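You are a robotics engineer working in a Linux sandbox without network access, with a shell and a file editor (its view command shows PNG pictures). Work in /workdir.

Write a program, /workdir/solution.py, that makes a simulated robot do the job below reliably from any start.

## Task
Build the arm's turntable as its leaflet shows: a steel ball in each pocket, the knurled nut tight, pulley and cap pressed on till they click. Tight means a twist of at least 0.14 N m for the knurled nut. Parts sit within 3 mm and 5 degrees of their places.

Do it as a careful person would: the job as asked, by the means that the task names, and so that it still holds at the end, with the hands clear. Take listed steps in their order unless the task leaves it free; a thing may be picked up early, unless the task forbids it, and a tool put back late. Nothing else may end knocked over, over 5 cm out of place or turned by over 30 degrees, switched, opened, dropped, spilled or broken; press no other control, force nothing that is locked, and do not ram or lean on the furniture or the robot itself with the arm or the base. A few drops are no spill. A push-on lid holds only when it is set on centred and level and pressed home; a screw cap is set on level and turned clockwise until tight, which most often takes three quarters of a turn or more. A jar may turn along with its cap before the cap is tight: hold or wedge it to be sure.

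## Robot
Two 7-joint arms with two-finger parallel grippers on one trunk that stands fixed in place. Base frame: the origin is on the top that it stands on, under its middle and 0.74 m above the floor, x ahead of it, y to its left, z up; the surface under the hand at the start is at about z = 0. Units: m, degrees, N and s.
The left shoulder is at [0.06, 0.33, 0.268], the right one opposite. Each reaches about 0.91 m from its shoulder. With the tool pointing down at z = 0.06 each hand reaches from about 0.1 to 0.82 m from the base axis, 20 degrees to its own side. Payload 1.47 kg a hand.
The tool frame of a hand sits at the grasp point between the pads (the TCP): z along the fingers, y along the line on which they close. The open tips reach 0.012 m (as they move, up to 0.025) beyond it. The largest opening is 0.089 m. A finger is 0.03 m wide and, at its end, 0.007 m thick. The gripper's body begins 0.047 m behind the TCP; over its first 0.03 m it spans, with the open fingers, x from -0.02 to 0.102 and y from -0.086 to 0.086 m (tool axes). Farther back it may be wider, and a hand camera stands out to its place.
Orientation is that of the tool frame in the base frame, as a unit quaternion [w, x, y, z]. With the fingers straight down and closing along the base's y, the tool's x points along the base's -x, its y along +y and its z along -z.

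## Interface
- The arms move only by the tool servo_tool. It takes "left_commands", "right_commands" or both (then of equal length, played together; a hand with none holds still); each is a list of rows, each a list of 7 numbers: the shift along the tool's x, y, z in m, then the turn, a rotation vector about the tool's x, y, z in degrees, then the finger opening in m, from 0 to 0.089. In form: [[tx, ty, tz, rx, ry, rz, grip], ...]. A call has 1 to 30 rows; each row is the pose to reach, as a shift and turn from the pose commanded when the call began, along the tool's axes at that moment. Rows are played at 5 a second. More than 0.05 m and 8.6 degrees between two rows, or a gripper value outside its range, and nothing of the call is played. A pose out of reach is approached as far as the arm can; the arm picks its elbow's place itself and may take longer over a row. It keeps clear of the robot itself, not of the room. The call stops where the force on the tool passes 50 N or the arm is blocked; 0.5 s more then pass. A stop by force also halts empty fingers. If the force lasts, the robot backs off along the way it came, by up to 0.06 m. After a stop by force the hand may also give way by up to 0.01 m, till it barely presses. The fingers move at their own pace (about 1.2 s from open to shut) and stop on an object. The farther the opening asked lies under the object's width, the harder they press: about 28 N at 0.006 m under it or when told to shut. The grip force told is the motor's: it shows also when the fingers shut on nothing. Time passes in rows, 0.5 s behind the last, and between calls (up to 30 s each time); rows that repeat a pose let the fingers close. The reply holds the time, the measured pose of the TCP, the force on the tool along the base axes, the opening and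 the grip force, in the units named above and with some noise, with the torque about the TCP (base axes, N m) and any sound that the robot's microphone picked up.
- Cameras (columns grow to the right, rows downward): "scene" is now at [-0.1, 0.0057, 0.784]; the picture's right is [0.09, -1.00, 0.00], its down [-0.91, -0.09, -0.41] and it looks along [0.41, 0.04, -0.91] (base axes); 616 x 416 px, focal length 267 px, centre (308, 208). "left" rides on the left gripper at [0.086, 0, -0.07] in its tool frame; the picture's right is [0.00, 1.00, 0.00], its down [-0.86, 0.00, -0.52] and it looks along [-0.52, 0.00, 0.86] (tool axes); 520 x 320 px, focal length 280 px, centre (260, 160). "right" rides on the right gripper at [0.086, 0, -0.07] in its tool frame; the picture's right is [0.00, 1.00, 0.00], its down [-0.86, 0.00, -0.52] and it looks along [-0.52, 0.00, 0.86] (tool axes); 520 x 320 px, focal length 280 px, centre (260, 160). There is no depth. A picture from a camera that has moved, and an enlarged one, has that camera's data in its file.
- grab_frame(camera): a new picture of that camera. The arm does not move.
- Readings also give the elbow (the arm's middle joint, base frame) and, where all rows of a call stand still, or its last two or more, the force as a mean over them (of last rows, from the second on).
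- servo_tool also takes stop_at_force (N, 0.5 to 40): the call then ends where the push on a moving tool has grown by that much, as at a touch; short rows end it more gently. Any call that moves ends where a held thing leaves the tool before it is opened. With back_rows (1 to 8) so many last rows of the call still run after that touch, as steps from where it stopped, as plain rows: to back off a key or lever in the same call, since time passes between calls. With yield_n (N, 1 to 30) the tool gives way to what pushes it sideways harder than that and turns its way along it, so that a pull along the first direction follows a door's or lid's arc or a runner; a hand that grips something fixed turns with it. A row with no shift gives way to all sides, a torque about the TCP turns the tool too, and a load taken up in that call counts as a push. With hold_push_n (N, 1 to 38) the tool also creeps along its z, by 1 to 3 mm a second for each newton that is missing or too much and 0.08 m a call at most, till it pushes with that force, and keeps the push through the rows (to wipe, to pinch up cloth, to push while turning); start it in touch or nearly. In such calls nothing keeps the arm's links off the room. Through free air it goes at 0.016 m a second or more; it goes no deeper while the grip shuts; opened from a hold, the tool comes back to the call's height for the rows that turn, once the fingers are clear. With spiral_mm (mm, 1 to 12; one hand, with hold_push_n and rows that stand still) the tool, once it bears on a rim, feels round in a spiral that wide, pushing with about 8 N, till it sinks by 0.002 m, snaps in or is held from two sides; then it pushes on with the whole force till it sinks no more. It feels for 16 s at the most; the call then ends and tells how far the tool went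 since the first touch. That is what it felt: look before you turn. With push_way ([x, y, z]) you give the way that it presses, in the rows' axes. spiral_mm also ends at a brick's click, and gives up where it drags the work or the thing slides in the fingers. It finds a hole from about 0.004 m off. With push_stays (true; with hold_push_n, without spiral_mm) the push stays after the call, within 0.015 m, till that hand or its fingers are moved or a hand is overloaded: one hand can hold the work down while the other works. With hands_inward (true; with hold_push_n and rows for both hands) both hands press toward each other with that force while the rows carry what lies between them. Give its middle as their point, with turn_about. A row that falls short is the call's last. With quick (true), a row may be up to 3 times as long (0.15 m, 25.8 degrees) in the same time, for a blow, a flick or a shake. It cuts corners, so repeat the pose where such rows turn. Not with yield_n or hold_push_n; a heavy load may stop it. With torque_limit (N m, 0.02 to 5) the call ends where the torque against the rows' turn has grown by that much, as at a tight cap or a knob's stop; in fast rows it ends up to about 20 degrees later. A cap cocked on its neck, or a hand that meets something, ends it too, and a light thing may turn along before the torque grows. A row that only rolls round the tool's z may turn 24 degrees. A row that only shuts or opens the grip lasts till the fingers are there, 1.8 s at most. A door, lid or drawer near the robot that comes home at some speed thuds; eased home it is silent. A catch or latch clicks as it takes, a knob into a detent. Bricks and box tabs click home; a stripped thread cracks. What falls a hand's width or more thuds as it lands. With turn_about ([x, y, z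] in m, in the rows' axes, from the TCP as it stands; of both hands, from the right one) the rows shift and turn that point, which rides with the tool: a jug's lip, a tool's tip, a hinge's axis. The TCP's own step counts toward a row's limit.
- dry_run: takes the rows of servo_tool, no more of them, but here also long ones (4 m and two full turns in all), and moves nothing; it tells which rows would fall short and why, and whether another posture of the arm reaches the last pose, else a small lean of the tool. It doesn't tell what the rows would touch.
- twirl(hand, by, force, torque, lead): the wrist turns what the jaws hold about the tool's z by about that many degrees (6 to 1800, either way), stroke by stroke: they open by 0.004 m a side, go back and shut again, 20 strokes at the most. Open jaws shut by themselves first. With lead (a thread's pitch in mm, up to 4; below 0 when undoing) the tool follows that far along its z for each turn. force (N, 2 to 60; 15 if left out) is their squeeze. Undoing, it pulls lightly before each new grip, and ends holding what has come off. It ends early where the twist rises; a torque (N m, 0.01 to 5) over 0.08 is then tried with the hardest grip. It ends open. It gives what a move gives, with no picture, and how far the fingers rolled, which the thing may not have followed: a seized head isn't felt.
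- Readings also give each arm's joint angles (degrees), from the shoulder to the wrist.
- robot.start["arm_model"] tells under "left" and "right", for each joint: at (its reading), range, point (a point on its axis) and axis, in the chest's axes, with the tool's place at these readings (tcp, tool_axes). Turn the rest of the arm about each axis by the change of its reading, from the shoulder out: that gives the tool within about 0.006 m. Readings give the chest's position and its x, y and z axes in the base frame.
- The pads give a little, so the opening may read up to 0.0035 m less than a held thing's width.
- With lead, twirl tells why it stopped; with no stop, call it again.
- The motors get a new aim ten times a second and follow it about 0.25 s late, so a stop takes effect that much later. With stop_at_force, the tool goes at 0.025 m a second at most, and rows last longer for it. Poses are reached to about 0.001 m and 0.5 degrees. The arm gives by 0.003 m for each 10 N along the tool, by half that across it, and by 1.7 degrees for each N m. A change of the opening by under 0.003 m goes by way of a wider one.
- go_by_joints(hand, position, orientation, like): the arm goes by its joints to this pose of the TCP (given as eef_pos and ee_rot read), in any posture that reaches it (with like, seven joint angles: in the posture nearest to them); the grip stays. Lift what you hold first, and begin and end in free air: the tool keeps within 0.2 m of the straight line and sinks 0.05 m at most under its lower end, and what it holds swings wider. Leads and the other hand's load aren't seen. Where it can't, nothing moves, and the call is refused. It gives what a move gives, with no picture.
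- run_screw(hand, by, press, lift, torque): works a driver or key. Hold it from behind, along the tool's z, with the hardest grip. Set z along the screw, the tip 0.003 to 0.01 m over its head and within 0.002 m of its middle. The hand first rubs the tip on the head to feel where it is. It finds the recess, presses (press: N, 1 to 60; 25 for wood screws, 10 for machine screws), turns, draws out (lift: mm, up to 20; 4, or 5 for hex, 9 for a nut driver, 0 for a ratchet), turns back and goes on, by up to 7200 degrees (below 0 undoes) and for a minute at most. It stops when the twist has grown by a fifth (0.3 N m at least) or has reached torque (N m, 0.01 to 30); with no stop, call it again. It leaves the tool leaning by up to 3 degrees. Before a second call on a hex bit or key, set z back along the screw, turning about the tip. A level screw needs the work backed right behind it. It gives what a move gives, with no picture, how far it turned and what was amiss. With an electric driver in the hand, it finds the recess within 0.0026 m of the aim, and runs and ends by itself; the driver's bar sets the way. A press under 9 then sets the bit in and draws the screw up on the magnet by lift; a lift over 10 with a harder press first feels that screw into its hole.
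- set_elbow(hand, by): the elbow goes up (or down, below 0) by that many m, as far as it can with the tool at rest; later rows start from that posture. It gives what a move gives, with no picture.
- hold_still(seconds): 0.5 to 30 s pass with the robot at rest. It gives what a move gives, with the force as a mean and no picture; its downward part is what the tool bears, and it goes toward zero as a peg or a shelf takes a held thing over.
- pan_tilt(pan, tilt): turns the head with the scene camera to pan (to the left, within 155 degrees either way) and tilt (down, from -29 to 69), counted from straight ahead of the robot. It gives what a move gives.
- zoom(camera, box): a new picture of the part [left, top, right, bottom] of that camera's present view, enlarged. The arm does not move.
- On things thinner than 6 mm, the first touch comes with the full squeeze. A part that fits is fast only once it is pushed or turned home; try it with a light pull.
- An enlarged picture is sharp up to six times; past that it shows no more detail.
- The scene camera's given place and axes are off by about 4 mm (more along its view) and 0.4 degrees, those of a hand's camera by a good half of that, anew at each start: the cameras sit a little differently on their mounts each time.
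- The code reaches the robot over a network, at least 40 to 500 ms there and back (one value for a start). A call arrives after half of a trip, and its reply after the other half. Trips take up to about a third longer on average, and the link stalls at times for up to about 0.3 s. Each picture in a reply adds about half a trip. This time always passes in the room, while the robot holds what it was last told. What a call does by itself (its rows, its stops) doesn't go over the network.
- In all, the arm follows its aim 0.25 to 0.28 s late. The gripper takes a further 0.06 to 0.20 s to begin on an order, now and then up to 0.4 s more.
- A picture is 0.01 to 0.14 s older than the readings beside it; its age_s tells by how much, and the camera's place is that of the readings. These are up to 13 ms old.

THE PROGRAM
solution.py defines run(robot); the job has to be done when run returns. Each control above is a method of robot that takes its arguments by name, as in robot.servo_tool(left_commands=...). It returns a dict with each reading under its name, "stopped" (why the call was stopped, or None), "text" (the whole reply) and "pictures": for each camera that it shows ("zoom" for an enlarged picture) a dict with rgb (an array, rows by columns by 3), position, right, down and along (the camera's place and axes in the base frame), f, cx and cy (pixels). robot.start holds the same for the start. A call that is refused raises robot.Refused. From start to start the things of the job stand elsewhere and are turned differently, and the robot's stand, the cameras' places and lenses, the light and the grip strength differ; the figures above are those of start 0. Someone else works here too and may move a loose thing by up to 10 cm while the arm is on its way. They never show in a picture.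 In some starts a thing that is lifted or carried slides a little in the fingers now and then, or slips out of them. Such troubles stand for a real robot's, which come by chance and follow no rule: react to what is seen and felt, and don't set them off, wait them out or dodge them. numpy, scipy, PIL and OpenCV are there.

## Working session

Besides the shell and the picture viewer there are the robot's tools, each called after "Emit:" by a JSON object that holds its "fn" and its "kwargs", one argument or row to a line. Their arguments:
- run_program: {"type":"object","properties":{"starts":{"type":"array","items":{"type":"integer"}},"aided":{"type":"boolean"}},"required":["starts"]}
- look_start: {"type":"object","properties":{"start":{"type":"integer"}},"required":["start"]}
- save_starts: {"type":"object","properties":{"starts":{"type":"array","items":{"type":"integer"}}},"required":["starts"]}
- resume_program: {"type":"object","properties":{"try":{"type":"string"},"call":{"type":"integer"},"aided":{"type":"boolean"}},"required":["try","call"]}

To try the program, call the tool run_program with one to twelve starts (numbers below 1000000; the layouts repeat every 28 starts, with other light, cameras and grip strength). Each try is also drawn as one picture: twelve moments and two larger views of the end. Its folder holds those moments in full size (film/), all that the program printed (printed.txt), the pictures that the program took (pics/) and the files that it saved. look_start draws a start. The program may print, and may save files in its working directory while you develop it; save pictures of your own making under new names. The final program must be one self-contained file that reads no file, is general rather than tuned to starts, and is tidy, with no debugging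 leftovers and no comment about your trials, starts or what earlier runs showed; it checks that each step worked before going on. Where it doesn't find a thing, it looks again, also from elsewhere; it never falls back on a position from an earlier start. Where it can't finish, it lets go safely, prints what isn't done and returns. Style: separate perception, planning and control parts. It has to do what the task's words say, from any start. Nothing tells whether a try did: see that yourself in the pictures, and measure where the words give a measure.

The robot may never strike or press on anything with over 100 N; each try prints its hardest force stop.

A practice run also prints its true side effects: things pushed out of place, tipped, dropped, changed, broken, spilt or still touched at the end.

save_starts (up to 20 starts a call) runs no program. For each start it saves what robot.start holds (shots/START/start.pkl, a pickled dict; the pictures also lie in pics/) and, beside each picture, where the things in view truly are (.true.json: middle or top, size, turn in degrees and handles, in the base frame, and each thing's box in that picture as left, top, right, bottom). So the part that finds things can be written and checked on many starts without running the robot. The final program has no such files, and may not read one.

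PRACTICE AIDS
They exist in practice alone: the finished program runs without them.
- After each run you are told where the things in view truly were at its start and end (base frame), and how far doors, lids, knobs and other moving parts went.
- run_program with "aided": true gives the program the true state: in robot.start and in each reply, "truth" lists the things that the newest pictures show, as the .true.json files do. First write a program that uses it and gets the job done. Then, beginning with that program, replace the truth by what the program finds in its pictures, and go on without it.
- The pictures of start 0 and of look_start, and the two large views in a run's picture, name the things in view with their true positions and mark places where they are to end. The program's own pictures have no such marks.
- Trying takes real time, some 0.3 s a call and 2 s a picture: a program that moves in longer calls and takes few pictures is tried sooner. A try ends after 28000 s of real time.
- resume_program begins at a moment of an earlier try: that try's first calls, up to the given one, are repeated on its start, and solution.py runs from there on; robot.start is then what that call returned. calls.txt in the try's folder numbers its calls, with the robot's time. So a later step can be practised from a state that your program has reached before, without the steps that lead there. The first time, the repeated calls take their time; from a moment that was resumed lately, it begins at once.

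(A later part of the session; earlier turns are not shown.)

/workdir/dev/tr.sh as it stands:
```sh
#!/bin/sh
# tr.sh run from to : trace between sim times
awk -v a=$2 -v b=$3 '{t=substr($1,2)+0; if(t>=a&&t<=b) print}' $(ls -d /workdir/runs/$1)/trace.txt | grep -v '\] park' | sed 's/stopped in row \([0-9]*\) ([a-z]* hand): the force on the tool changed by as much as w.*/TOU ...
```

```bash
cd /workdir; sed -n 1,330p src/40_planning.py
```

```text
# ---------------------------------------------------------------- planning

CAMERA_MOUNT = Pose(np.array([0.0857, 0.0, -0.0695]),
                    Rotation.from_euler('YZ', [-31.13, 90], degrees=True).as_matrix())
WIDEST = 0.089
FINGER_CORNER = 0.014
HOVER, STANDOFF = 0.11, 0.04
PITCH_RANGE = (-55, 30)   # within which the gripper's body clears the table
YAWS = np.arange(0, 360, 15)
BACKDROP_ROWS = np.arange(-1.2, 1.2, 0.02)
BACKDROP_LEAN = np.radians(30)
ROBOT_CYLINDERS = np.array([   # x, y, radius, top: the mast and the arms' columns
    (0.0, 0.0, 0.05, 0.06), (0.05, 0.0, 0.032, 0.11), (-0.01, 0.0, 0.035, 0.25), (-0.045, 0.0, 0.04, 0.5),
    (-0.085, 0.0, 0.045, 0.85), (0.06, 0.33, 0.07, 0.03), (0.06, -0.33, 0.07, 0.03),
    (0.06, 0.33, 0.06, 0.34), (0.06, -0.33, 0.06, 0.34)])
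MAST_CYLINDERS = ROBOT_CYLINDERS[:5]
GUARD_CENTRES, GUARD_RADIUS = np.array([(0.077, 0.33, 0.066), (0.077, -0.33, 0.066)]), 0.092


class Kinematics:
    """Forward and closed-form inverse kinematics of one arm; angles in radians."""

    def __init__(self, model, chest):
        self.axes = unit(model['axis'])
        self.points = np.array(model['point']) + chest
        self.low, self.high = np.radians(model['range']).T
        turns, shifts = self.links(-np.radians(model['at']))
        self.axes = turned(turns, self.axes)
        self.points = turned(turns, self.points) + shifts
        told = Pose(np.array(model['tcp']) + chest, from_rotvec(to_rotvec(np.array(model['tool_axes']).T)))
        self.tool = Pose(shifts[6], turns[6]) @ told
        self.shoulder = self.points[1]

    def links(self, q):
        """Turn (..., 7, 3, 3) and shift (..., 7, 3) of each link from its zero place."""
        turn, shift, turns, shifts = np.eye(3), np.zeros(3), [], []
        for i in range(7):
            joint = rotation(self.axes[i], q[..., i])
            shift = shift + turned(turn, self.points[i] - joint @ self.points[i])
            turn = turn @ joint
            turns.append(turn)
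            shifts.append(shift)
        return np.stack(turns, -3), np.stack(shifts, -2)

    def forward(self, q):
        turns, shifts = self.links(q)
        return Pose(shifts[6], turns[6]) @ self.tool

    def joints(self, q):
        """The places (..., 4, 3) of the shoulder, the elbow and the two wrist joints."""
        turns, shifts = self.links(q)
        return (turned(turns, self.points) + shifts)[..., [1, 3, 4, 6], :]

    def inverse(self, pose):
        """All postures (n, 7) that reach a pose, sampled along the last joint."""
        a, shoulder, elbow, wrist = self.axes, self.shoulder, self.points[3], self.points[4]
        q7 = np.tile(np.arange(self.low[6], self.high[6], np.radians(3)), 4)
        swing_side = np.repeat([1, -1, 1, -1], len(q7) // 4)
        lift_side = np.repeat([1, 1, -1, -1], len(q7) // 4)
        hand = pose @ self.tool.inverse()
        link6 = hand.axes @ rotation(a[6], -q7)
        reach = hand.place(self.points[6]) + link6 @ (wrist - self.points[6]) - shoulder
        upper, fore = shoulder - elbow, wrist - elbow
        bend = (upper @ upper + fore @ fore - dot(reach, reach)) / (2 * norm(upper) * norm(fore))
        q4 = angle_about(a[3], fore, upper) % (2 * np.pi) - np.arccos(np.clip(bend, -1, 1))
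        joint4 = rotation(a[3], q4)
        line, straight = unit(reach), unit(joint4 @ fore - upper)
        pivot = unit(np.cross(straight, line))
        aim = rotation(pivot, angle_about(pivot, straight, line))
        axis5, axis6 = turned(aim, joint4 @ a[4]), link6 @ a[5]
        fixed = dot(line, axis5) * dot(line, axis6)
        cosine, sine = dot(axis5, axis6) - fixed, dot(np.cross(line, axis5), axis6)
        lean = -fixed / np.maximum(np.hypot(cosine, sine), 1e-9)
        link3 = rotation(line, np.arctan2(sine, cosine) + swing_side * np.arccos(np.clip(lean, -1, 1))) @ aim
        axis2 = unit(np.cross(a[0], link3 @ a[2])) * lift_side[:, None]
        q1 = angle_about(a[0], a[1], axis2)
        q2 = angle_about(axis2, rotation(a[0], q1) @ a[2], link3 @ a[2])
        q3 = angle_about(link3 @ a[2], axis2, link3 @ a[1])
        link4 = link3 @ joint4
        q5 = angle_about(link4 @ a[4], link4 @ a[5], axis6)
        q6 = angle_about(axis6, link4 @ a[4], link6 @ a[4])
        q = np.stack([q1, q2, q3, q4, q5, q6, q7], -1)
        return q[(abs(bend) < 1) & (abs(lean) < 1) & np.all((q > self.low) & (q < self.high), -1)]

    def posture(self, pose, near):
        """The easiest posture for a pose, with the elbow up and the wrist not flipped, and its cost; inf if none."""
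        q = self.inverse(pose)
        q = q[(abs(q[:, 2]) < 1.9) & (abs(q[:, 4]) < 1.9) & (q[:, 5] > 0.05)]
        if not len(q):
            return None, np.inf
        joints = self.joints(q)
        swing = dot(joints[:, 1] - self.shoulder, unit(np.cross(UP, joints[:, 3] - self.shoulder)))
        cost = 0.3 * (q[:, 2] ** 2 + q[:, 4] ** 2) + 20 * swing ** 2 + 0.25 * abs(q - near).max(1)
        cost += np.sum(ramp(np.minimum(q - self.low, self.high - q), 0.3, 0.0) ** 2, 1) * 3
        links = joints[:, :-1] + np.linspace(0, 1, 6)[:, None, None, None] * np.diff(joints, axis=1)
        cost += 3 * ramp(q[:, 3], 0.7, 0.2) + 10 * ramp(cylinder_gap(links, MAST_CYLINDERS).min((0, 2)), 0.12, 0.05)
        gripper = pose.place([[0.0, 0.0, 0.0], [0.05, 0.0, -0.06], [0.0, 0.0, -0.2]])
        cost += 6 * ramp(apart(gripper, self.shoulder * [1, -1, 1]).min(), 0.23, 0.17)
        return q[cost.argmin()], float(cost.min())

    def resting(self, place, near):
        """The posture that has the hand upright at a place, with its last joint in the middle of its range."""
        return self.posture(Pose(place, hand_axes(self.bearing(place) + 180)), near)[0]

    def bearing(self, point):
        """The direction from the shoulder to a point, in degrees."""
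        return np.degrees(np.arctan2(*(point - self.shoulder)[1::-1]))


def fingertip(opening):
    """How far the fingertips, which swing on their links, reach beyond the TCP."""
    return np.sqrt(0.055 ** 2 - (opening / 2 - 0.009035) ** 2) - 0.02974


def hand_boxes(opening):
    """The gripper as (corner, opposite corner, spacing of test points, comfortable gap), in the tool frame."""
    y, z = opening / 2, fingertip(opening)
    finger = [((-0.015, y, z - 0.012), (0.015, y + 0.007, z), 0.004, 0.004),
              ((-0.016, y, z - 0.04), (0.016, y + 0.007, z - 0.012), 0.009, 0.006),
              ((-0.009, y + 0.007, z - 0.04), (0.009, y + 0.014, z - 0.006), 0.008, 0.004),
              ((-0.012, y + 0.002, z - 0.045), (0.012, y + 0.028, z - 0.032), 0.012, 0.008),
              ((-0.012, y + 0.002, z - 0.065), (0.012, y + 0.05, z - 0.045), 0.012, 0.012)]
    return [(np.multiply(low, (1, side, 1)), np.multiply(high, (1, side, 1)), spacing, gap)
            for side in (1, -1) for low, high, spacing, gap in finger] + [
        (np.array([-0.02, -0.086, -0.077]), np.array([0.102, 0.086, -0.047]), 0.016, 0.015),
        (np.array([-0.04, -0.04, -0.25]), np.array([0.04, 0.04, -0.1]), 0.04, 0.03)]


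@lru_cache(maxsize=32)
def hand_points(opening):
    """Test points on the gripper, each with the gap that is comfortable for it."""
    rows = []
    for low, high, spacing, gap in hand_boxes(opening):
        ticks = (np.linspace(a, b, int(np.ceil(abs(b - a) / spacing)) + 1) for a, b in zip(low, high))
        rows += [(*point, gap) for point in product(*ticks)]
    return np.array(rows)


def part_solids(part, pose, margin=0.001):
    """The corner points of each cylinder of a part."""
    return [pose.place(circle(radius + margin, np.array([[0], [top + margin]]), round_angles(20)).reshape(-1, 3))
            for radius, top in part.body]


def thing_cylinders(things):
    """The cylinders (x, y, radius, top) that enclose upright things."""
    return [(*thing.foot[:2], radius, thing.foot[2] + top) for thing in things for radius, top in thing.part.body]


def cylinder_gap(points, cylinders):
    """Distance from each point to the nearest of upright cylinders (x, y, radius, top); below 0 inside one."""
    beside = np.hypot(points[..., :1] - cylinders[:, 0], points[..., 1:2] - cylinders[:, 1]) - cylinders[:, 2]
    above = points[..., 2:] - cylinders[:, 3]
    return np.where((beside > 0) & (above > 0), np.hypot(beside, above), np.maximum(beside, above)).min(-1)


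def guard_gap(pose):
    """How far the fingers are from the zones, rounded below, that the robot guards round its columns."""
    offsets = pose.place([[0, 0.016, 0.01], [0, -0.016, 0.01]])[:, None] - GUARD_CENTRES
    return norm(np.minimum(offsets, [np.inf, np.inf, 0])).min() - GUARD_RADIUS


@dataclass
class Obstacles:
    """Upright cylinders, the table, and the backdrop that leans back from a line on the table."""
    cylinders: np.ndarray
    front: np.ndarray

    def crowding(self, pose, points):
        """0 where the test points have room at a pose, 1 where one touches, more where it is inside something."""
        places, comfort = pose.place(points[:, :3]), points[:, 3]
        near = self.cylinders[apart(self.cylinders, pose.position) < self.cylinders[:, 2] + 0.2]
        gaps = places[:, 2] + 0.002
        if len(near):
            gaps = np.minimum(gaps, cylinder_gap(places, near))
        front = np.interp(places[:, 1], BACKDROP_ROWS, ndimage.minimum_filter1d(self.front, 3))
        behind = (front - places[:, 0]) * np.cos(BACKDROP_LEAN) + places[:, 2] * np.sin(BACKDROP_LEAN)
        behind = np.minimum(behind, self.front.max() - places[:, 0])
        room = min(np.min(gaps / comfort), np.min(behind / np.maximum(2 * comfort, 0.015)), guard_gap(pose) / 0.008 - 0.4)
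        return max(0.0, 1 - room)


@dataclass(frozen=True, eq=False)
class Grip:
    """How a part sits in a hand: the hand's pitch for setting it down, and the part's middle in the tool frame."""
    part: Part
    width: float
    pitch: float
    middle: np.ndarray
    lean: np.ndarray = field(default_factory=UP.copy)   # the part's axis at that pitch, with the hand at yaw 0
    shallow: bool = False                               # the pads bear just under its top

    @property
    def narrowest(self):
        """The least width that the part may turn to as the fingers close."""
        return self.width if abs(self.lean[1]) < 0.1 else self.part.body[0, 1]

    def hand(self, foot, yaw):
        """The pose of the hand that has the part resting on a place."""
        axes = hand_axes(yaw, self.pitch)
        return Pose(foot + self.part.depth(self.lean) * UP - axes @ self.middle, axes)

    def held(self, hand):
        """The pose of the part in a hand."""
        axes = hand.axes @ hand_axes(0, self.pitch).T @ tilting_to(self.lean)
        return Pose(hand.place(self.middle) - self.part.height / 2 * axes[:, 2], axes)

    def seen_at(self, foot, hand):
        """This grip with the part where it was seen to be."""
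        return replace(self, middle=hand.local(foot + self.part.height / 2 * self.held(hand).axes[:, 2]))

    def points(self):
        """Test points on the hand and on what it holds."""
        radii, heights = self.part.body[0, :, None, None] * [[[0.3], [0.65], [1], [1]], [[0], [0], [0], [1]]]
        rims = self.held(Pose(np.zeros(3))).place(circle(radii, heights, round_angles(24)).reshape(-1, 3))
        return np.vstack([hand_points(self.width), np.column_stack([rims, np.full(len(rims), 0.012)])])


def middle_in_hand(width, pitch, along, below):
    """A part's middle in the tool frame, if the line of the fingertips passes so far below it, that far off centre."""
    return np.array([along, 0.0, fingertip(width)]) + below * hand_axes(0, pitch)[2]


def corner_drop(pitch, along):
    """How much lower a corner of the fingertips is than a point on their line."""
    return abs(np.sin(np.radians(pitch))) * (FINGER_CORNER - np.sign(pitch) * along)


def grips(part):
    """Ways to grip a part, with their costs: upright, off centre, pitched with a corner of the fingers, or shallow."""
    ways = [(0, 0.0, 0.0), (0, 0.008, 0.5), (0, -0.008, 0.5)]
    corner = FINGER_CORNER if part is WASHER else 0.008
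    ways += [(side * pitch, side * corner, cost)
             for pitch, cost in ((12, 0.9), (21, 1.4), (30, 2.2)) for side in (1, -1)]
    for pitch, along, cost in ways:
        tips = max(part.tips, corner_drop(pitch, along) + max(part.tips - 0.002, 0))
        yield Grip(part, part.width, pitch, middle_in_hand(part.width, pitch, along, part.height / 2 - tips)), cost
    for pitch, along in product((21, 26), (0.002, -0.004, -0.01)):
        tips = corner_drop(pitch, along) + 0.001
        overlap = (part.radius if part is BALL else part.body[0, 1]) - tips
        if overlap > 0.003:
            middle = middle_in_hand(part.width, pitch, along, part.height / 2 - tips)
            yield Grip(part, part.width, pitch, middle, shallow=part is not BALL), 3.6 - 150 * overlap


def plain_grasps(thing):
    """Hand pose, cost, yaw and grip of each way to take a thing that is more or less upright."""
    frame = Pose(thing.foot, tilting_to(thing.axis))
    for (grip, cost), yaw in product(grips(thing.part), YAWS):
        yield frame @ grip.hand(np.zeros(3), yaw), cost + 2 * needs_fresh_grip(thing, grip), yaw, grip


def tumbled_grasps(thing):
    """The same for a thing on its side or upside down: to pitch it until it tips the right way, or just to move it."""
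    part, tilt, depth = thing.part, tilt_of(thing.axis), thing.part.depth(thing.axis)
    turn, yaws = min(tilt - 35, 70), YAWS + np.degrees(np.arctan2(*thing.axis[1::-1]))
    righting = product(yaws if tilt > 179 else yaws[0] + (0, 180), (-45, -30, -15, 0, 15, 30), (-turn, turn))
    moving = product(yaws, (-15, 0, 15, 30), [0])
    for (yaw, pitch, change), along, tips in product([*righting, *moving], (0, 0.008, -0.008), (0.003, 0.007)):
        axes = hand_axes(yaw, pitch)
        lean = hand_axes(0, pitch + change) @ axes.T @ thing.axis
        width, below = part.span(lean[1]), min(depth - max(tips, corner_drop(pitch, along) + 0.002), 0.008)
        grip = Grip(part, width, pitch + change, middle_in_hand(width, pitch, along, below), lean)
        serves = not change or tilt_of(lean) < tilt - turn + 1
        if serves and below > 0 and PITCH_RANGE[0] - 1 < grip.pitch < PITCH_RANGE[1] + 1:
            if grip.hand(np.zeros(3), 0).place(hand_points(width)[:, :3])[:, 2].min() > -0.004:
                cost = abs(pitch) / 20 + 60 * abs(along) + ramp(below, 0.005, 0)
                cost += 0 if change else 5 + 3 * abs(lean[1]) * norm(lean[::2])
                yield Pose(thing.middle - axes @ grip.middle, axes), cost, yaw, grip


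def needs_fresh_grip(thing, grip):
    """The nut has to turn about the tool's axis, and the thin washer has to lie level and deep between the pads."""
    if thing.part is NUT:
        return bool(grip.pitch or norm(grip.middle[:2]) > 0.0025)
    return grip.shallow or thing.part is WASHER and bool(grip.pitch or thing.foot[2] > 0)


def approach_opening(grip):
    return grip.width + (0.006 if grip.part is WASHER else 0.01)


@dataclass
class Choice:
    """A pose of a hand that is on offer, its test points, and what the planner found out about it."""
    pose: Pose
    points: np.ndarray
    cost: float
    yaw: float = 0.0
    grip: Grip = None
    crowding: float = None
    posture: np.ndarray = None


def best_choice(kinematics, joints, choices, obstacles, approached=False):
    """The best choice in reach by room and posture, or None. If it is approached, the posture is for hovering."""
    queue = sorted((choice.cost, number, choice) for number, choice in enumerate(choices))
    while queue:
        _, number, choice = heappop(queue)
        if choice.posture is not None:
            return choice
        if choice.crowding is None:
            choice.crowding = obstacles.crowding(choice.pose, choice.points)
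            choice.cost += 3 * choice.crowding ** 2 + 6 * (choice.crowding > 1)
        elif approached and any(obstacles.crowding(choice.pose.backed(by), choice.points) > 0.8
                                for by in (STANDOFF, HOVER)):
            continue
        else:
            choice.posture, effort = kinematics.posture(choice.pose, joints)
            if approached and effort < np.inf:
                choice.posture, effort_behind = kinematics.posture(choice.pose.backed(HOVER), joints)
                effort = max(effort, effort_behind)
            choice.cost += effort
        if choice.cost < 30:
            heappush(queue, (choice.cost, number, choice))
    return None


def degrees_apart(a, b, period=360):
    return abs((a - b + period / 2) % period - period / 2)


def grasp_choices(thing):
    """Grasps for a thing, dearer where the like has been tried before."""
    tumbled = tilt_of(thing.axis) > 50 and 2 * thing.part.radius < WIDEST
    for pose, cost, yaw, grip in tumbled_grasps(thing) if tumbled else plain_grasps(thing):
        tries = sum(degrees_apart(yaw, tried, 180) < 25 for tried in thing.tried_yaws)
        yield Choice(pose, hand_points(approach_opening(grip)), cost + 2 * tries, yaw, grip)
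```

```bash
cd /workdir; sed -n 330,600p src/40_planning.py; cat src/20_parts.py
```

```text
        yield Choice(pose, hand_points(approach_opening(grip)), cost + 2 * tries, yaw, grip)


def placing_choices(grip, foot):
    """Poses that set a held part down; a ball can be turned any way."""
    for pitch, yaw in product((0, 12, 24) if grip.part is BALL else (grip.pitch,), YAWS):
        way = replace(grip, pitch=pitch)
        yield Choice(way.hand(foot, yaw), hand_points(grip.width + 0.006), pitch / 15, yaw, way)


def viewing_choices(target, distance, points, wished_yaw=None, wished_pitch=0):
    """Poses from which the camera sees a target clear of the fingers."""
    sight = np.array([-np.sin(np.radians(20)), 0.0, np.cos(np.radians(20))])
    for pitch, yaw in product((-15, 0, 15), YAWS):
        axes = hand_axes(yaw, pitch)
        cost = abs(pitch - wished_pitch) / 15 + (0 if wished_yaw is None else degrees_apart(yaw, wished_yaw) / 25)
        yield Choice(Pose(target - axes @ (CAMERA_MOUNT.position + distance * sight), axes), points, cost, yaw)


def joint_route(kinematics, start, goal, points, obstacles, depth=3):
    """Postures to go through, so that straight moves of the joints neither stray, sink far, nor hit anything."""
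    poses = [kinematics.forward(start + share * (goal - start)) for share in np.linspace(0, 1, 21)]
    crowding = [obstacles.crowding(pose, points) for pose in poses]
    places = np.array([pose.position for pose in poses])
    sinking = min(places[0, 2], places[-1, 2]) - places[:, 2].min()
    via = None
    if depth and (max(crowding) > max(0.05, crowding[0], crowding[-1]) or sinking > 0.025):
        into_the_open = [np.clip(0.36 - places[10, 0], -0.08, 0.08), 0, max(0.06, sinking + 0.05)]
        via, _ = kinematics.posture(poses[10].shifted(into_the_open), (start + goal) / 2)
    if via is None and depth and norm(places - np.linspace(places[0], places[-1], 21)).max() > 0.15:
        via = (start + goal) / 2
    if via is None:
        return [goal]
    return (joint_route(kinematics, start, via, points, obstacles, depth - 1)
            + joint_route(kinematics, via, goal, points, obstacles, depth - 1))


def carrying_routes(kinematics, start, goal, points, obstacles):
    """Clear routes of poses, as low as may be, that turn the wrist the way its joint allows."""
    (yaw, pitch), (goal_yaw, goal_pitch) = yaw_and_pitch(start.axes), yaw_and_pitch(goal.axes)
    bearing, goal_bearing = kinematics.bearing(start.position), kinematics.bearing(goal.position)
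    turn = (goal_yaw - goal_bearing) % 360 - (yaw - bearing) % 360 + goal_bearing - bearing
    if degrees_apart(yaw, goal_yaw) < 20:
        turn = (goal_yaw - yaw + 180) % 360 - 180
    bearable = np.clip(max(obstacles.crowding(end, points) for end in (start, goal)), 0.05, 0.6)
    lowest = min(start.position[2], goal.position[2])
    for bulge, lift in ((0.0, 0.0), (0.08, 0.0), (0.16, 0.0), (-0.08, 0.0), (0.0, 0.09), (0.16, 0.09)):
        length = apart(start.position, goal.position) + 2 * abs(bulge)
        route = []
        for share in np.linspace(0, 1, int(max(length / 0.02, abs(turn) / 5, abs(goal_pitch - pitch) / 4)) + 2):
            place = at_height(start.toward(goal, share).position, 0) + [bulge * np.sin(np.pi * share), 0, 0]
            done = ramp(share, 0.2, 0.8) if bulge else share
            pose = Pose(place, hand_axes(yaw + done * turn, pitch + done * (goal_pitch - pitch)))
            raised = (pose.raised(z) for z in np.arange(lowest + lift, 0.3, 0.012))
            route.append(next((pose for pose in raised if obstacles.crowding(pose, points) <= bearable), None))
            if route[-1] is None:
                break
        else:
            heights = ndimage.maximum_filter1d([pose.position[2] for pose in route], 3)
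            yield [Pose(at_height(pose.position, z), pose.axes) for pose, z in zip(route, heights)] + [goal]


class Bench:
    """What is known of the table: the loose parts, the backdrop, and the turntable with what is on it."""

    def __init__(self, middle):
        self.turntable, self.mounted = middle, []
        self.pockets, self.filled = round_angles(POCKETS), np.zeros(POCKETS, bool)
        self.things, self.studs, self.lost, self.taken, self.shunned, self.misses = [], [], [], [], [], []
        self.upset = {}   # the parts that may no longer stand upright, with the places where they were handled
        self.front = np.full(len(BACKDROP_ROWS), 0.65)
        self.looks = []

    def seat(self, part):
        return self.turntable + part.seat * UP

    def pocket(self, index):
        return self.turntable + circle(POCKET_CIRCLE, BALL.seat, self.pockets[index])

    def landmark(self):
        """The large part by which the turntable is best seen."""
        return next((part for part in (PLATTER, CAGE) if part in self.mounted), BASE)

    def assembled(self):
        balls = [Thing(BALL, self.pocket(index)) for index in np.flatnonzero(self.filled)]
        return [Thing(part, self.seat(part)) for part in self.mounted if part is not BALL] + balls

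    def top(self):
        return max(thing.foot[2] + thing.part.height for thing in self.assembled())

    def supports(self, part):
        """The cylinders that a part may lie on."""
        loose = [other for other in self.things
                 if other.belief > 0.8 and not other.stray and (other.part is not part or part is BALL)]
        cylinders = thing_cylinders(self.assembled() + self.studs + loose)
        return np.array([cylinder for cylinder in cylinders if part.radius < 0.02 or cylinder[2] > 0.06])

    def settle(self, thing):
        """An upright thing seen at a rough height, set on the surface that it seems to lie on."""
        solid, foot = self.supports(thing.part), thing.foot
        tops = np.append(0.0, solid[apart(solid, foot) < solid[:, 2] + thing.part.radius, 3])
        nearest = tops[abs(tops - foot[2]).argmin()]
        height = nearest if abs(nearest - foot[2]) < (0.004 if len(tops) > 1 else 0.009) else foot[2]
        return replace(thing, foot=at_height(foot, height), stray=bool(height > TRAY_RING.height))

    def may_be_stray_ball(self, thing):
        """Whether a ball can lie there, other than in a pocket."""
        return (cylinder_gap(thing.middle, self.supports(BALL)) > 0.005 and thing.foot[2] < 0.035
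                and apart(thing.foot, self.turntable) > 0.028
                and min(apart(thing.foot, self.pocket(index)) for index in range(POCKETS)) > 0.009)

    def recognise(self, views, part, place, half):
        """The best match for a part that lies anyhow in a square round a place."""
        if apart(place, self.turntable) < half and (height := height_on_spindle(views, part, self.turntable)):
            return Thing(part, at_height(self.turntable, height), stray=True)

        def match(near):
            level = np.array([-np.inf, -np.inf, near[2] + min(part.radius, 0.02)])
            overhanging = [np.maximum(solid, level) for solid in self.fixed_solids() if solid[:, 2].max() > level[2]]
            thing = locate([view.without(overhanging) for view in views], part, near)
            possible = self.may_lie_at(part, thing.middle) and not self.is_sunk(thing)
            return thing if possible else replace(thing, score=0.0)

        seeds = lumps(views, part, place, half, np.arange(0.002, 0.12, 0.006))
        seeds = [seed for seed in seeds if self.may_lie_at(part, seed)] + [place]
        thing = max(map(match, seeds[:5]), key=lambda thing: thing.score)
        thing = max(thing, match(thing.foot + part.waist * thing.axis), key=lambda thing: thing.score)
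        return self.settle(thing) if thing.axis[2] == 1 else thing

    def discs(self, wider_than):
        """The wide cylinders of the turntable."""
        return np.array([cylinder for cylinder in thing_cylinders(self.assembled()) if cylinder[2] > wider_than])

    def may_lie_at(self, part, middle):
        """Whether a tumbled part can be there: near where it was handled, before the backdrop, not in the turntable."""
        return (apart([self.turntable, *self.upset.get(part, [])], middle).min() < 0.27
                and 0 < middle[0] < np.interp(middle[1], BACKDROP_ROWS, self.front) + 0.01
                and cylinder_gap(middle, self.discs(max(0.02, part.radius))) > -0.003
                and sum(apart(middle, thing.middle) < part.radius for thing in self.shunned if thing.part is part) < 2)

    def is_sunk(self, thing):
        """Whether a thing would stick in the table or in the turntable if it lay like that."""
        part, pose = thing.part, Pose(thing.foot, tilting_to(thing.axis))
        rim = pose.place(circle(part.radius, np.array([[part.boss], [part.body[0, 1]]]), round_angles(24)))
        return min(rim[..., 2].min(), cylinder_gap(rim, self.discs(0.025)).min()) < -0.004 - 0.03 * part.radius

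    def adopt(self, found):
        """Take a thing that has been looked over for the only one of its kind."""
        same = [thing for thing in self.things if thing.part is found.part and apart(thing.foot, found.foot) < 0.01]
        found = replace(found, score=1.0, examined=True, tried_yaws=[yaw for thing in same for yaw in thing.tried_yaws],
                        tried_arms=[arm for thing in same for arm in thing.tried_arms])
        self.things = [thing for thing in self.things if thing.part is not found.part] + [found]
        return found

    def take(self, taken):
        """Strike off a thing that a hand has gripped, and its look-alikes if there is only one of its kind."""
        self.things = [thing for thing in self.things
                       if thing is not taken and (thing.part is not taken.part or thing.part is BALL)]
        self.taken.append(taken)

    def obstacles(self, but=None, turntable=True):
        loose = [thing for thing in self.things if thing is not but]
        cylinders = thing_cylinders(loose + self.studs + (self.assembled() if turntable else []))
        return Obstacles(np.array([*ROBOT_CYLINDERS, *cylinders]), self.front)

    def fixed_solids(self):
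        """The corner points of what hides loose parts: the turntable, the mast and the columns."""
        solids = [solid for thing in self.assembled() for solid in part_solids(thing.part, Pose(thing.foot), 0.003)]
        return solids + [[x, y, 0] + circle(radius, np.array([[0], [min(top, 0.3)]]), round_angles(16)).reshape(-1, 3)
                         for x, y, radius, top in ROBOT_CYLINDERS]

    def note(self, view, centre, half, close):
        """Take in the loose parts that a view shows. A close view also overrules what was seen before."""
        view, centre = view.without(self.fixed_solids()), at_height(centre, 0)
        studs = tray_studs(view, centre, half) if close else []
        self.studs = studs + [old for old in self.studs if all(apart(old.foot, new.foot) > 0.02 for new in studs)]
        found = detect(view, centre, half, [part for part in ORDER if part not in self.mounted])
        earlier = [old for old in self.things if not old.stray]
        found += self.tumbled_things(view, centre, half, found + earlier)
        in_plain_sight = [old for old in earlier if close and np.all(abs(old.foot - centre)[:2] < half - 0.005)
                          and view.sees(old.foot + circle(old.part.radius + 0.008, 0, round_angles(12))).mean() > 0.7]
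        for thing in found:
            if on_tray(view, thing):
                thing.foot = seen_higher(view.pose.position, thing, TRAY_TOP)
            there = [old for old in earlier if apart(old.foot, thing.foot) < thing.part.radius + 0.005]
            same = min((old for old in there if old.part is thing.part), default=None,
                       key=lambda old: apart(old.foot, thing.foot))
            if same:
                earlier.remove(same)
                same.foot = thing.foot if close or thing.score > same.score else same.foot
                same.score = thing.score if same in in_plain_sight else max(same.score, thing.score)
            elif all(old in in_plain_sight or old.score < thing.score for old in there):
                self.things.append(thing)
        self.things = [thing for thing in self.things if thing not in earlier or thing not in in_plain_sight]
        self.looks.append((view.sees(self.cells()) & np.all(abs(self.cells() - centre)[:, :2] < half, 1)) * (1 + close))

    def tumbled_things(self, view, centre, half, known):
        """What a view shows that may be a tumbled part, where nothing better is known."""
        known, found = [thing for thing in known if thing.score > 0.895], []
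        for part in self.upset.keys() - {BALL, *self.mounted}:
            places = [place for place in lumps([view], part, centre, half, [part.height / 2])
                      if self.may_lie_at(part, place)
                      and all(apart(place, thing.foot) > thing.part.radius + 0.005 for thing in known)]
            found += [Thing(part, at_height(place, 0), min(locate([view], part, place).score, 0.89))
                      for place in places[:4]]
        return [thing for thing in found if thing.score > 0.55]

    def doubt(self, thing):
        """Put a thing at the back of the queue, and remember to look at it again."""
        thing.doubts += 1
        self.lost.append(thing)

    def shun(self, thing):
        """Note that no hand can take a thing; if it is found so once more, it is taken for a look-alike."""
        self.doubt(thing)
        self.shunned.append(thing)
        if thing.stray:
            self.things.remove(thing)

    def next_lead(self, part, only_strays=False):
        """Take the latest thing of a kind off the list of those to be looked for."""
        lead = next((thing for thing in reversed(self.lost) if thing.part is part and thing.stray >= only_strays), None)
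        self.lost = [thing for thing in self.lost if thing is not lead]
        return lead

    def candidates(self, part, least):
        """The things that are believed to be of a kind, the least troublesome first."""
        def trouble(thing):
            return (4 * ramp(thing.belief, 0.9, 0.5) + apart(thing.foot, self.turntable) + 0.5 * len(thing.tried_arms)
                    - thing.stray - thing.examined)
        return sorted((thing for thing in self.things if thing.part is part and thing.belief >= least), key=trouble)

    def cells(self, spacing=0.05):
        """A grid over the work area."""
        return np.array([(x, self.turntable[1] + y, 0.0)
                         for x, y in product(np.arange(0.05, 0.61, spacing), np.arange(-0.45, 0.46, spacing))])

    def least_seen(self):
        """The middle of the patch of the work area that has been looked at least."""
        cells = self.cells()
        unseen = 0.3 ** sum(self.looks, np.zeros(len(cells))) * (cylinder_gap(cells, ROBOT_CYLINDERS) > 0.01)
        unseen *= cells[:, 0] < np.interp(cells[:, 1], BACKDROP_ROWS, self.front)
        unseen *= (apart(cells, self.turntable) > 0.08) * ramp(apart(cells, self.turntable), 0.7, 0.3)
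        return cells[np.argmax((apart(cells[:, None], cells) < 0.13) @ unseen)]

    def free_spots(self, view, part, hand):
        """Places to set a part down, the handiest first: where a view shows bare table, or a part was taken from."""
        cylinders = self.obstacles().cylinders
        patch = circle((part.radius + 0.012) * np.array([[0.3], [0.65], [1]]), 0, round_angles(20)).reshape(-1, 3)

        def bother(spot):
            return (apart(spot, hand) + 3 * ramp(apart(spot, self.turntable), 0.2, 0.5) + ramp(spot[0], 0.2, 0.1)
                    + ramp(cylinder_gap(spot, ROBOT_CYLINDERS), 0.2, 0.1)
                    + ramp(cylinder_gap(spot, cylinders) - part.radius, 0.06, 0))

        bare = [spot for spot in self.cells(0.025) if cylinder_gap(spot, cylinders) > part.radius + 0.025
                and view.sees(spot + patch).all() and view.mean('wood', spot + patch) > 0.93]
        vacated = [thing.foot for thing in self.taken if thing.foot[2] == 0 and thing.part.radius >= part.radius
                   and cylinder_gap(thing.foot, cylinders) > part.radius]
        return sorted(bare, key=bother)[:45:3] + sorted(vacated, key=bother)


# ---------------------------------------------------------------- the parts

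def mm(*rows):
    return np.array(rows) / 1000


@dataclass(frozen=True, eq=False)
class Part:
    """A round part; heights count from its foot. A ring is (inner radius, outer radius, height) in mm."""
    name: str
    body: np.ndarray      # rows of radius, top: the cylinders that enclose it
    edges: np.ndarray     # rows of radius, height at the far side, height at the near side: its outline
    patches: tuple = ()   # its look from above: pairs of a colour and a ring
    contrast: tuple = ()  # a ring, another ring, and by how much the first is lighter (log ratio)
    hue: str = ''         # a colour that alone marks its outline
    crisp: float = 0.45   # how well its outline fits at least, where it really is
    boss: float = 0.0     # height of a narrower foot under its widest cylinder
    width: float = 0.0    # between the fingers
    tips: float = 0.0     # height of the fingertips that grip it
    seat: float = 0.0     # height of its foot on the finished turntable
    slack: float = 0.003  # how far over its seat it may be let go

    @property
    def radius(self):
        return self.body[0, 0]

    @property
    def height(self):
        return self.body[-1, 1]

    @property
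    def waist(self):
        """The height of the middle of its widest cylinder."""
        return (self.boss + self.body[0, 1]) / 2

    @property
    def colour(self):
        return self.patches[0][0]

    def depth(self, axis):
        """How far it reaches below its middle when its axis points that way."""
        radii, heights = np.vstack([(self.radius, 0), self.body]).T
        return float(np.max(radii * np.hypot(*axis[:2]) + (self.height / 2 - heights) * axis[2]))

    def span(self, cosine):
        """Its width along a line at an angle to its axis."""
        sine = np.sqrt(abs(1 - cosine ** 2))
        return round(self.depth([sine, 0, cosine]) + self.depth([sine, 0, -cosine]), 4)


BASE = Part('base', mm((70, 16), (18, 24), (8.5, 57), (5.8, 92)), mm((46.8, 16, 16), (57.2, 16, 16)),
            (('pale', (48, 56, 16)), ('not table', (59, 68, 16)), ('not table', (28, 45, 16))),
            ((48, 56, 16), (60, 67, 16), 0.45))
CAGE = Part('ball cage', mm((69.5, 7), (22, 17)), mm((68.5, 5.4, 0.7)),
            (('orange', (64, 68, 7)), ('orange', (26, 40, 7)), ('not orange', (72, 78, 4))),
            hue='orange', width=0.044, tips=0.0095, seat=0.016)
BALL = Part('steel ball', mm((9.5, 14), (8.3, 17), (5.8, 19)), mm((9.5, 9.5, 9.5)),
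            (('pale', (3, 5.5, 13)), ('not pale', (10, 13, 10)), ('table', (12, 18, 9))),
            ((0, 4, 14), (7, 12, 11), 0.1), crisp=0.27, width=0.019, tips=0.005, seat=0.016)
PLATTER = Part('platter', mm((68, 8), (22, 28)), mm((67.5, 7.7, 7)),
               (('blue', (58, 66, 8)), ('blue', (26, 50, 8)), ('not blue', (71, 77, 4))),
               hue='blue', width=0.044, tips=0.012, seat=0.035)
PULLEY = Part('pulley', mm((29.5, 14)), mm((29.4, 14, 14), (23.6, 14, 14)),
              (('pale', (24, 28, 14)), ('table', (0, 14, 7)), ('table', (34, 41, 7))),
              width=0.059, tips=0.004, seat=0.043)
BEARING = Part('bearing', mm((16, 10)), mm((16, 9.7, 9.7), (12.7, 9.8, 9.8), (8.85, 9.7, 9.7)),
               (('red', (9.7, 11.7, 9.3)), ('not red', (0, 7, 9.3)), ('not red', (14, 17, 9.3)),
                ('table', (19, 25, 5))),
               width=0.032, tips=0.0025, seat=0.057, slack=0.007)
SPACER = Part('spacer', mm((9.5, 13)), mm((9.5, 12.5, 0.5), (6.15, 12, 12)),
              (('pale', (7, 9, 13)), ('table', (13, 19, 7))), ((7, 9, 13), (2.5, 5, 13), 0.35),
              width=0.019, tips=0.004, seat=0.067)
WASHER = Part('washer', mm((13, 4)), mm((13, 3.7, 3.7), (4.35, 3.4, 3.4)),
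              (('yellow', (6, 12, 4)), ('not yellow', (15, 18, 2)), ('table', (16, 22, 2))),
              width=0.026, tips=0.0, seat=0.080)
NUT = Part('knurled nut', mm((17, 14), (5, 22)), mm((16.5, 13.7, 2.6), (5, 21.1, 21.1)),
           (('dark', (10, 16, 14)), ('table', (22, 28, 7))), ((0, 3, 22), (10, 16, 14), 0.5),
           boss=0.002, width=0.034, tips=0.004, seat=0.0845)
CAP = Part('encoder cap', mm((10, 14)), mm((9.85, 12.6, 0.6), (4, 13.8, 13.8)),
           (('red', (5.5, 9, 14)), ('not red', (14, 18, 7)), ('table', (14, 20, 7))),
           width=0.020, tips=0.004, seat=0.0985)
TRAY_RING = Part('tray ring', mm((9, 8)), mm((9, 8, 4), (6, 8, 8)), crisp=0.32)
TRAY_PEG = Part('tray peg', mm((6.7, 12.5), (2.4, 16)), mm((6.7, 12.5, 12.5), (2.4, 15.6, 15.6)), crisp=0.47)
ORDER = (CAGE, BALL, PLATTER, PULLEY, BEARING, SPACER, WASHER, NUT, CAP)

POCKETS = 10
POCKET_CIRCLE = 0.052
THREAD_PITCH_MM = 1.25
TRAY_TOP = 0.004
```

```bash
cd /workdir; dev/tr.sh 040_start45 640 800 200 | grep -vE 'go_by|studs| pic ' | head -70; cat dev/spots2.py
```

```text
[657s c420]   RECOGNISE spacer 5 pics to 117 0.04 ([414,91,10],'tilt',90,'score',1.34,'stray') TRUE ([413,90,9],90)
[657s c420]   plan_grasp ('right',[410.7,96.1,9.6],(121,0,90,[0,0,18.7],5.55,0.15))
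[657s c420] SKEW [-1.   -0.    0.01] 0.019
[657s c420] grasp right spacer
[667s c421]   plan_grasp ('right',[410.7,96.1,9.6],(121,0,90,[0,0,18.7],5.55,0.15))
[672s c424]   servo r 1  [414.2,90.6,138.6] [121,-0] F [0,-0.7,-0.8] o 28.8 0.1 
[672s c424]   plan_grasp ('right',[410.7,96.1,9.6],(121,0,90,[0,0,18.7],5.14,0.15))
[673s c425]   servo r 4  [413.6,91.8,67.2] [121,-0] F [-0.2,0.2,-0.1] o 28.8 0 
[678s c427]   servo r 20 {'stop_at_force': 3} [413.9,90.5,27.5] [121,-0] F [0.6,0.5,0.1] o 28.8 0 
[680s c428]   servo r 1  [413.8,90.6,27.5] [121,-0] F [-1.2,-0.3,0.8] o 17.9 28.2 
[682s c430]   servo r 9 {'stop_at_force': 12} [413.4,90.4,63.6] [121,-0] F [-0.2,-0.1,0.3] o 17.9 27.8 
[684s c432]   servo r 4  [414.4,90.5,133.6] [121,-0] F [-0.2,0.2,-0.7] o 17.9 27.6 
[689s c434]   servo r 4  [303.3,38.9,68.1] [-75,0] F [-0.6,-0.2,0.2] o 17.9 27.9 
[693s c435]   servo r 21 {'stop_at_force': 3} [303.3,38.9,41.3] [-75,0] F [-0.6,0,0.5] o 17.9 28 TOUCH row 15
[693s c435] HELD True 0.019
[694s c436]   servo r 1  [303.2,39.9,41.3] [-75,0] F [-0.3,-0.1,-0.4] o 26.5 0 
[696s c437]   servo r 6  [303.6,38.9,122] [-75,-0] F [0.5,0.2,-0.1] o 26.5 0 
[696s c437] CASE spacer base
[696s c437] clear_hands
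[697s c438]   servo r 1  [303.6,38.9,122] [-75,0] F [-1,-0.5,1.1] o 33.2 0.2 
[698s c440]   servo r 3  [303.2,38.9,172.2] [-75,0] F [-0.4,-0.2,-0.2] o 33.2 0 
[698s c440] look_round 
[700s c442]   detect [('cap',347,117,1),('ball',303,44,0.56)]
[700s c442] look_over spacer 
[713s c452]   RECOGNISE spacer 5 pics to 123 0.04 ([304,40,10],'tilt',87,'score',1.32,'stray') TRUE ([303,40,10],90)
[713s c452] put_right spacer
[713s c452]   plan_grasp ('left',[302.6,46.6,9.8],(104,-52,35,[0,0,22.4],26.99,2.6))
[713s c452]   plan_grasp ('right',[302.6,46.6,9.8],(104,-52,35,[0,0,22.4],27.79,2.6))
[713s c452] PRINT spacer it lies out of reach
[713s c452] clear_hands
[722s c453]   servo r 1  [266.2,38.3,158.5] [0,15] F [-0.2,-0.2,-0.2] o 40.1 0 
[722s c453] look_round 
[724s c455]   detect [('bearing',217,-62,1),('cap',347,117,1),('ball',303,43,0.6)]
[724s c455] look_for_stray spacer 
[724s c455] look_over spacer  
[739s c465]   on spindle None err[21.8,-77,2] z-0.002 tilt90
[739s c465]   RECOGNISE spacer 5 pics to 129 0.09 ([304,41,10],'tilt',89,'score',1.54,'stray') TRUE ([303,40,10],90)
[739s c465] look_over spacer 
[758s c475]   RECOGNISE spacer 5 pics to 134 0.04 ([304,40,10],'tilt',87,'score',1.34,'stray') TRUE ([303,40,10],90)
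[758s c475] put_right spacer
[758s c475]   plan_grasp ('left',[302.4,46.5,9.6],(104,-52,35,[0,0,22.4],27.77,2.65))
[758s c475]   plan_grasp ('right',[302.4,46.5,9.6],(104,-52,35,[0,0,22.4],28.62,2.65))
[758s c475] PRINT spacer it lies out of reach
[758s c475] clear_hands
[766s c476]   servo r 1  [267.3,40.4,162] [0,15] F [0.5,-0.1,0.2] o 47.2 0.1 
[766s c476] look_round 
[768s c478]   detect [('bearing',216,-63,1),('cap',346,116,1),('ball',303,42,0.59)]
[768s c478] look_for_stray spacer 
[768s c478] look_over spacer  
[783s c488]   on spindle None err[21.8,-77,2] z-0.002 tilt90
[783s c488]   RECOGNISE spacer 5 pics to 140 0.09 ([316,-20,76],'tilt',60,'score',0.41,'stray') TRUE ([303,40,10],90)
[783s c488] look_for_stray spacer 
[783s c488] look_over spacer  


# ======== dev: leave tumbled parts beside obstacles and stand them up again
def _tumble(b,part):
    thing=b.find(part); arm=b.best_arm(thing); b.grasp(arm,thing); b.lift(arm); g=arm.holding; B=b.bench
    g2=replace(g,pitch=-70,lean=hand_axes(0,-70)@hand_axes(0,g.pitch).T@UP)
    for spot in B.free_spots(b.head.look(B.turntable,0.4),part,arm.pose.position):
        c=b.plan_placing(arm,g2,spot+0.02*UP)
        if c and c.crowding<0.6 and c.cost<3: break
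    arm.holding=g2; arm.carry([c.pose],B.obstacles()); arm.set_fingers(part.width+0.012); b.clear_hands()
def _leave(b,t,kind,rng):
    B,part=b.bench,t.part; arm=b.arms[1]; tg=tumbled_grasps
    for _ in range(40):
        if kind=='leaf': y=B.turntable[1]+rng.uniform(-0.25,0.08); edge,way=np.array([np.interp(y,BACKDROP_ROWS,B.front)-0.002,y,0]),np.array([1.,0,0])
        else: way=circle(1,0,rng.uniform(0,7)); edge=B.turntable-0.073*way
        if edge[0]>0.65 or cylinder_gap(edge,np.array(thing_cylinders([o for o in B.things if o is not t])))<0.06 or (kind=='base' and way[1]>0.5): continue
        W=[w for w in tg(t) if w[1]>=5 and w[3].pitch==0 and w[3].middle[0]==0]; w=W[rng.integers(len(W))]
        yaw=np.degrees(np.arctan2(way[1],way[0])); g=w[3]
        spot=edge-way*part.depth([norm(g.lean[1:]),0,-g.lean[0]]); pose=g.hand(spot,yaw)
        q,cost=arm.kinematics.posture(pose.backed(HOVER),arm.joints)
        globals()['tumbled_grasps']=lambda t:[w]
        try:
            if cost>3 or not (k:=b.plan_grasp(arm,t)) or k.cost>9: continue
            _w('SKEW',np.round(g.lean,2),g.width); b.grasp(arm,t); b.lift(arm)
        finally: globals()['tumbled_grasps']=tg
        arm.travel(q,B.obstacles()); arm.move(pose.backed(STANDOFF)); arm.feel_to(pose.raised(-0.001),3); _w('HELD',arm.has(arm.holding),arm.holding.width)
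        b.release(arm,0.08); B.lost=[Thing(part,spot-0.03*way,stray=True)]; B.upset[part].append(spot); return
def _run(robot):
    b=Builder(robot); b.get_bearings(); B=b.bench; rng=np.random.default_rng(int(abs(B.turntable[0]*1e6))); B.mounted+=[CAGE,PLATTER,PULLEY]
    for part,fool in ((NUT,1),(CAP,0),(NUT,0),(SPACER,0),(CAP,1),(NUT,1)):
        kind=str(rng.choice(['leaf','base'])); B.misses=[]
        try:
            _tumble(b,part); t=b.find(part)
            if fool and 80<tilt_of(t.axis)<100: t.foot=t.foot+part.height*t.axis; t.axis=-t.axis; b.put_right(t); t=b.find(part)
            if tilt_of(t.axis)<50: print('not tumbled',part.name); continue
            _leave(b,t,kind,rng)
        except (Mishap,Stuck) as m: print('setup failed',m)
        _w('CASE',part.name,kind); t0=_S['t']; trouble=True; tilts=[]
        for k in range(9):
            try:
                if trouble: b.clear_hands()
                t=b.find(part); trouble=False; tilts.append(round(tilt_of(t.axis)))
                if not t.stray: print(part.name,kind,'stands',tilts,round(_S['t']-t0)); break
                b.put_right(t)
            except Mishap as m: print(part.name,m); trouble=True
            except Stuck as m: print(part.name,'STUCK',m); break
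        else: print(part.name,'GAVE UP')
    b.withdraw()
```

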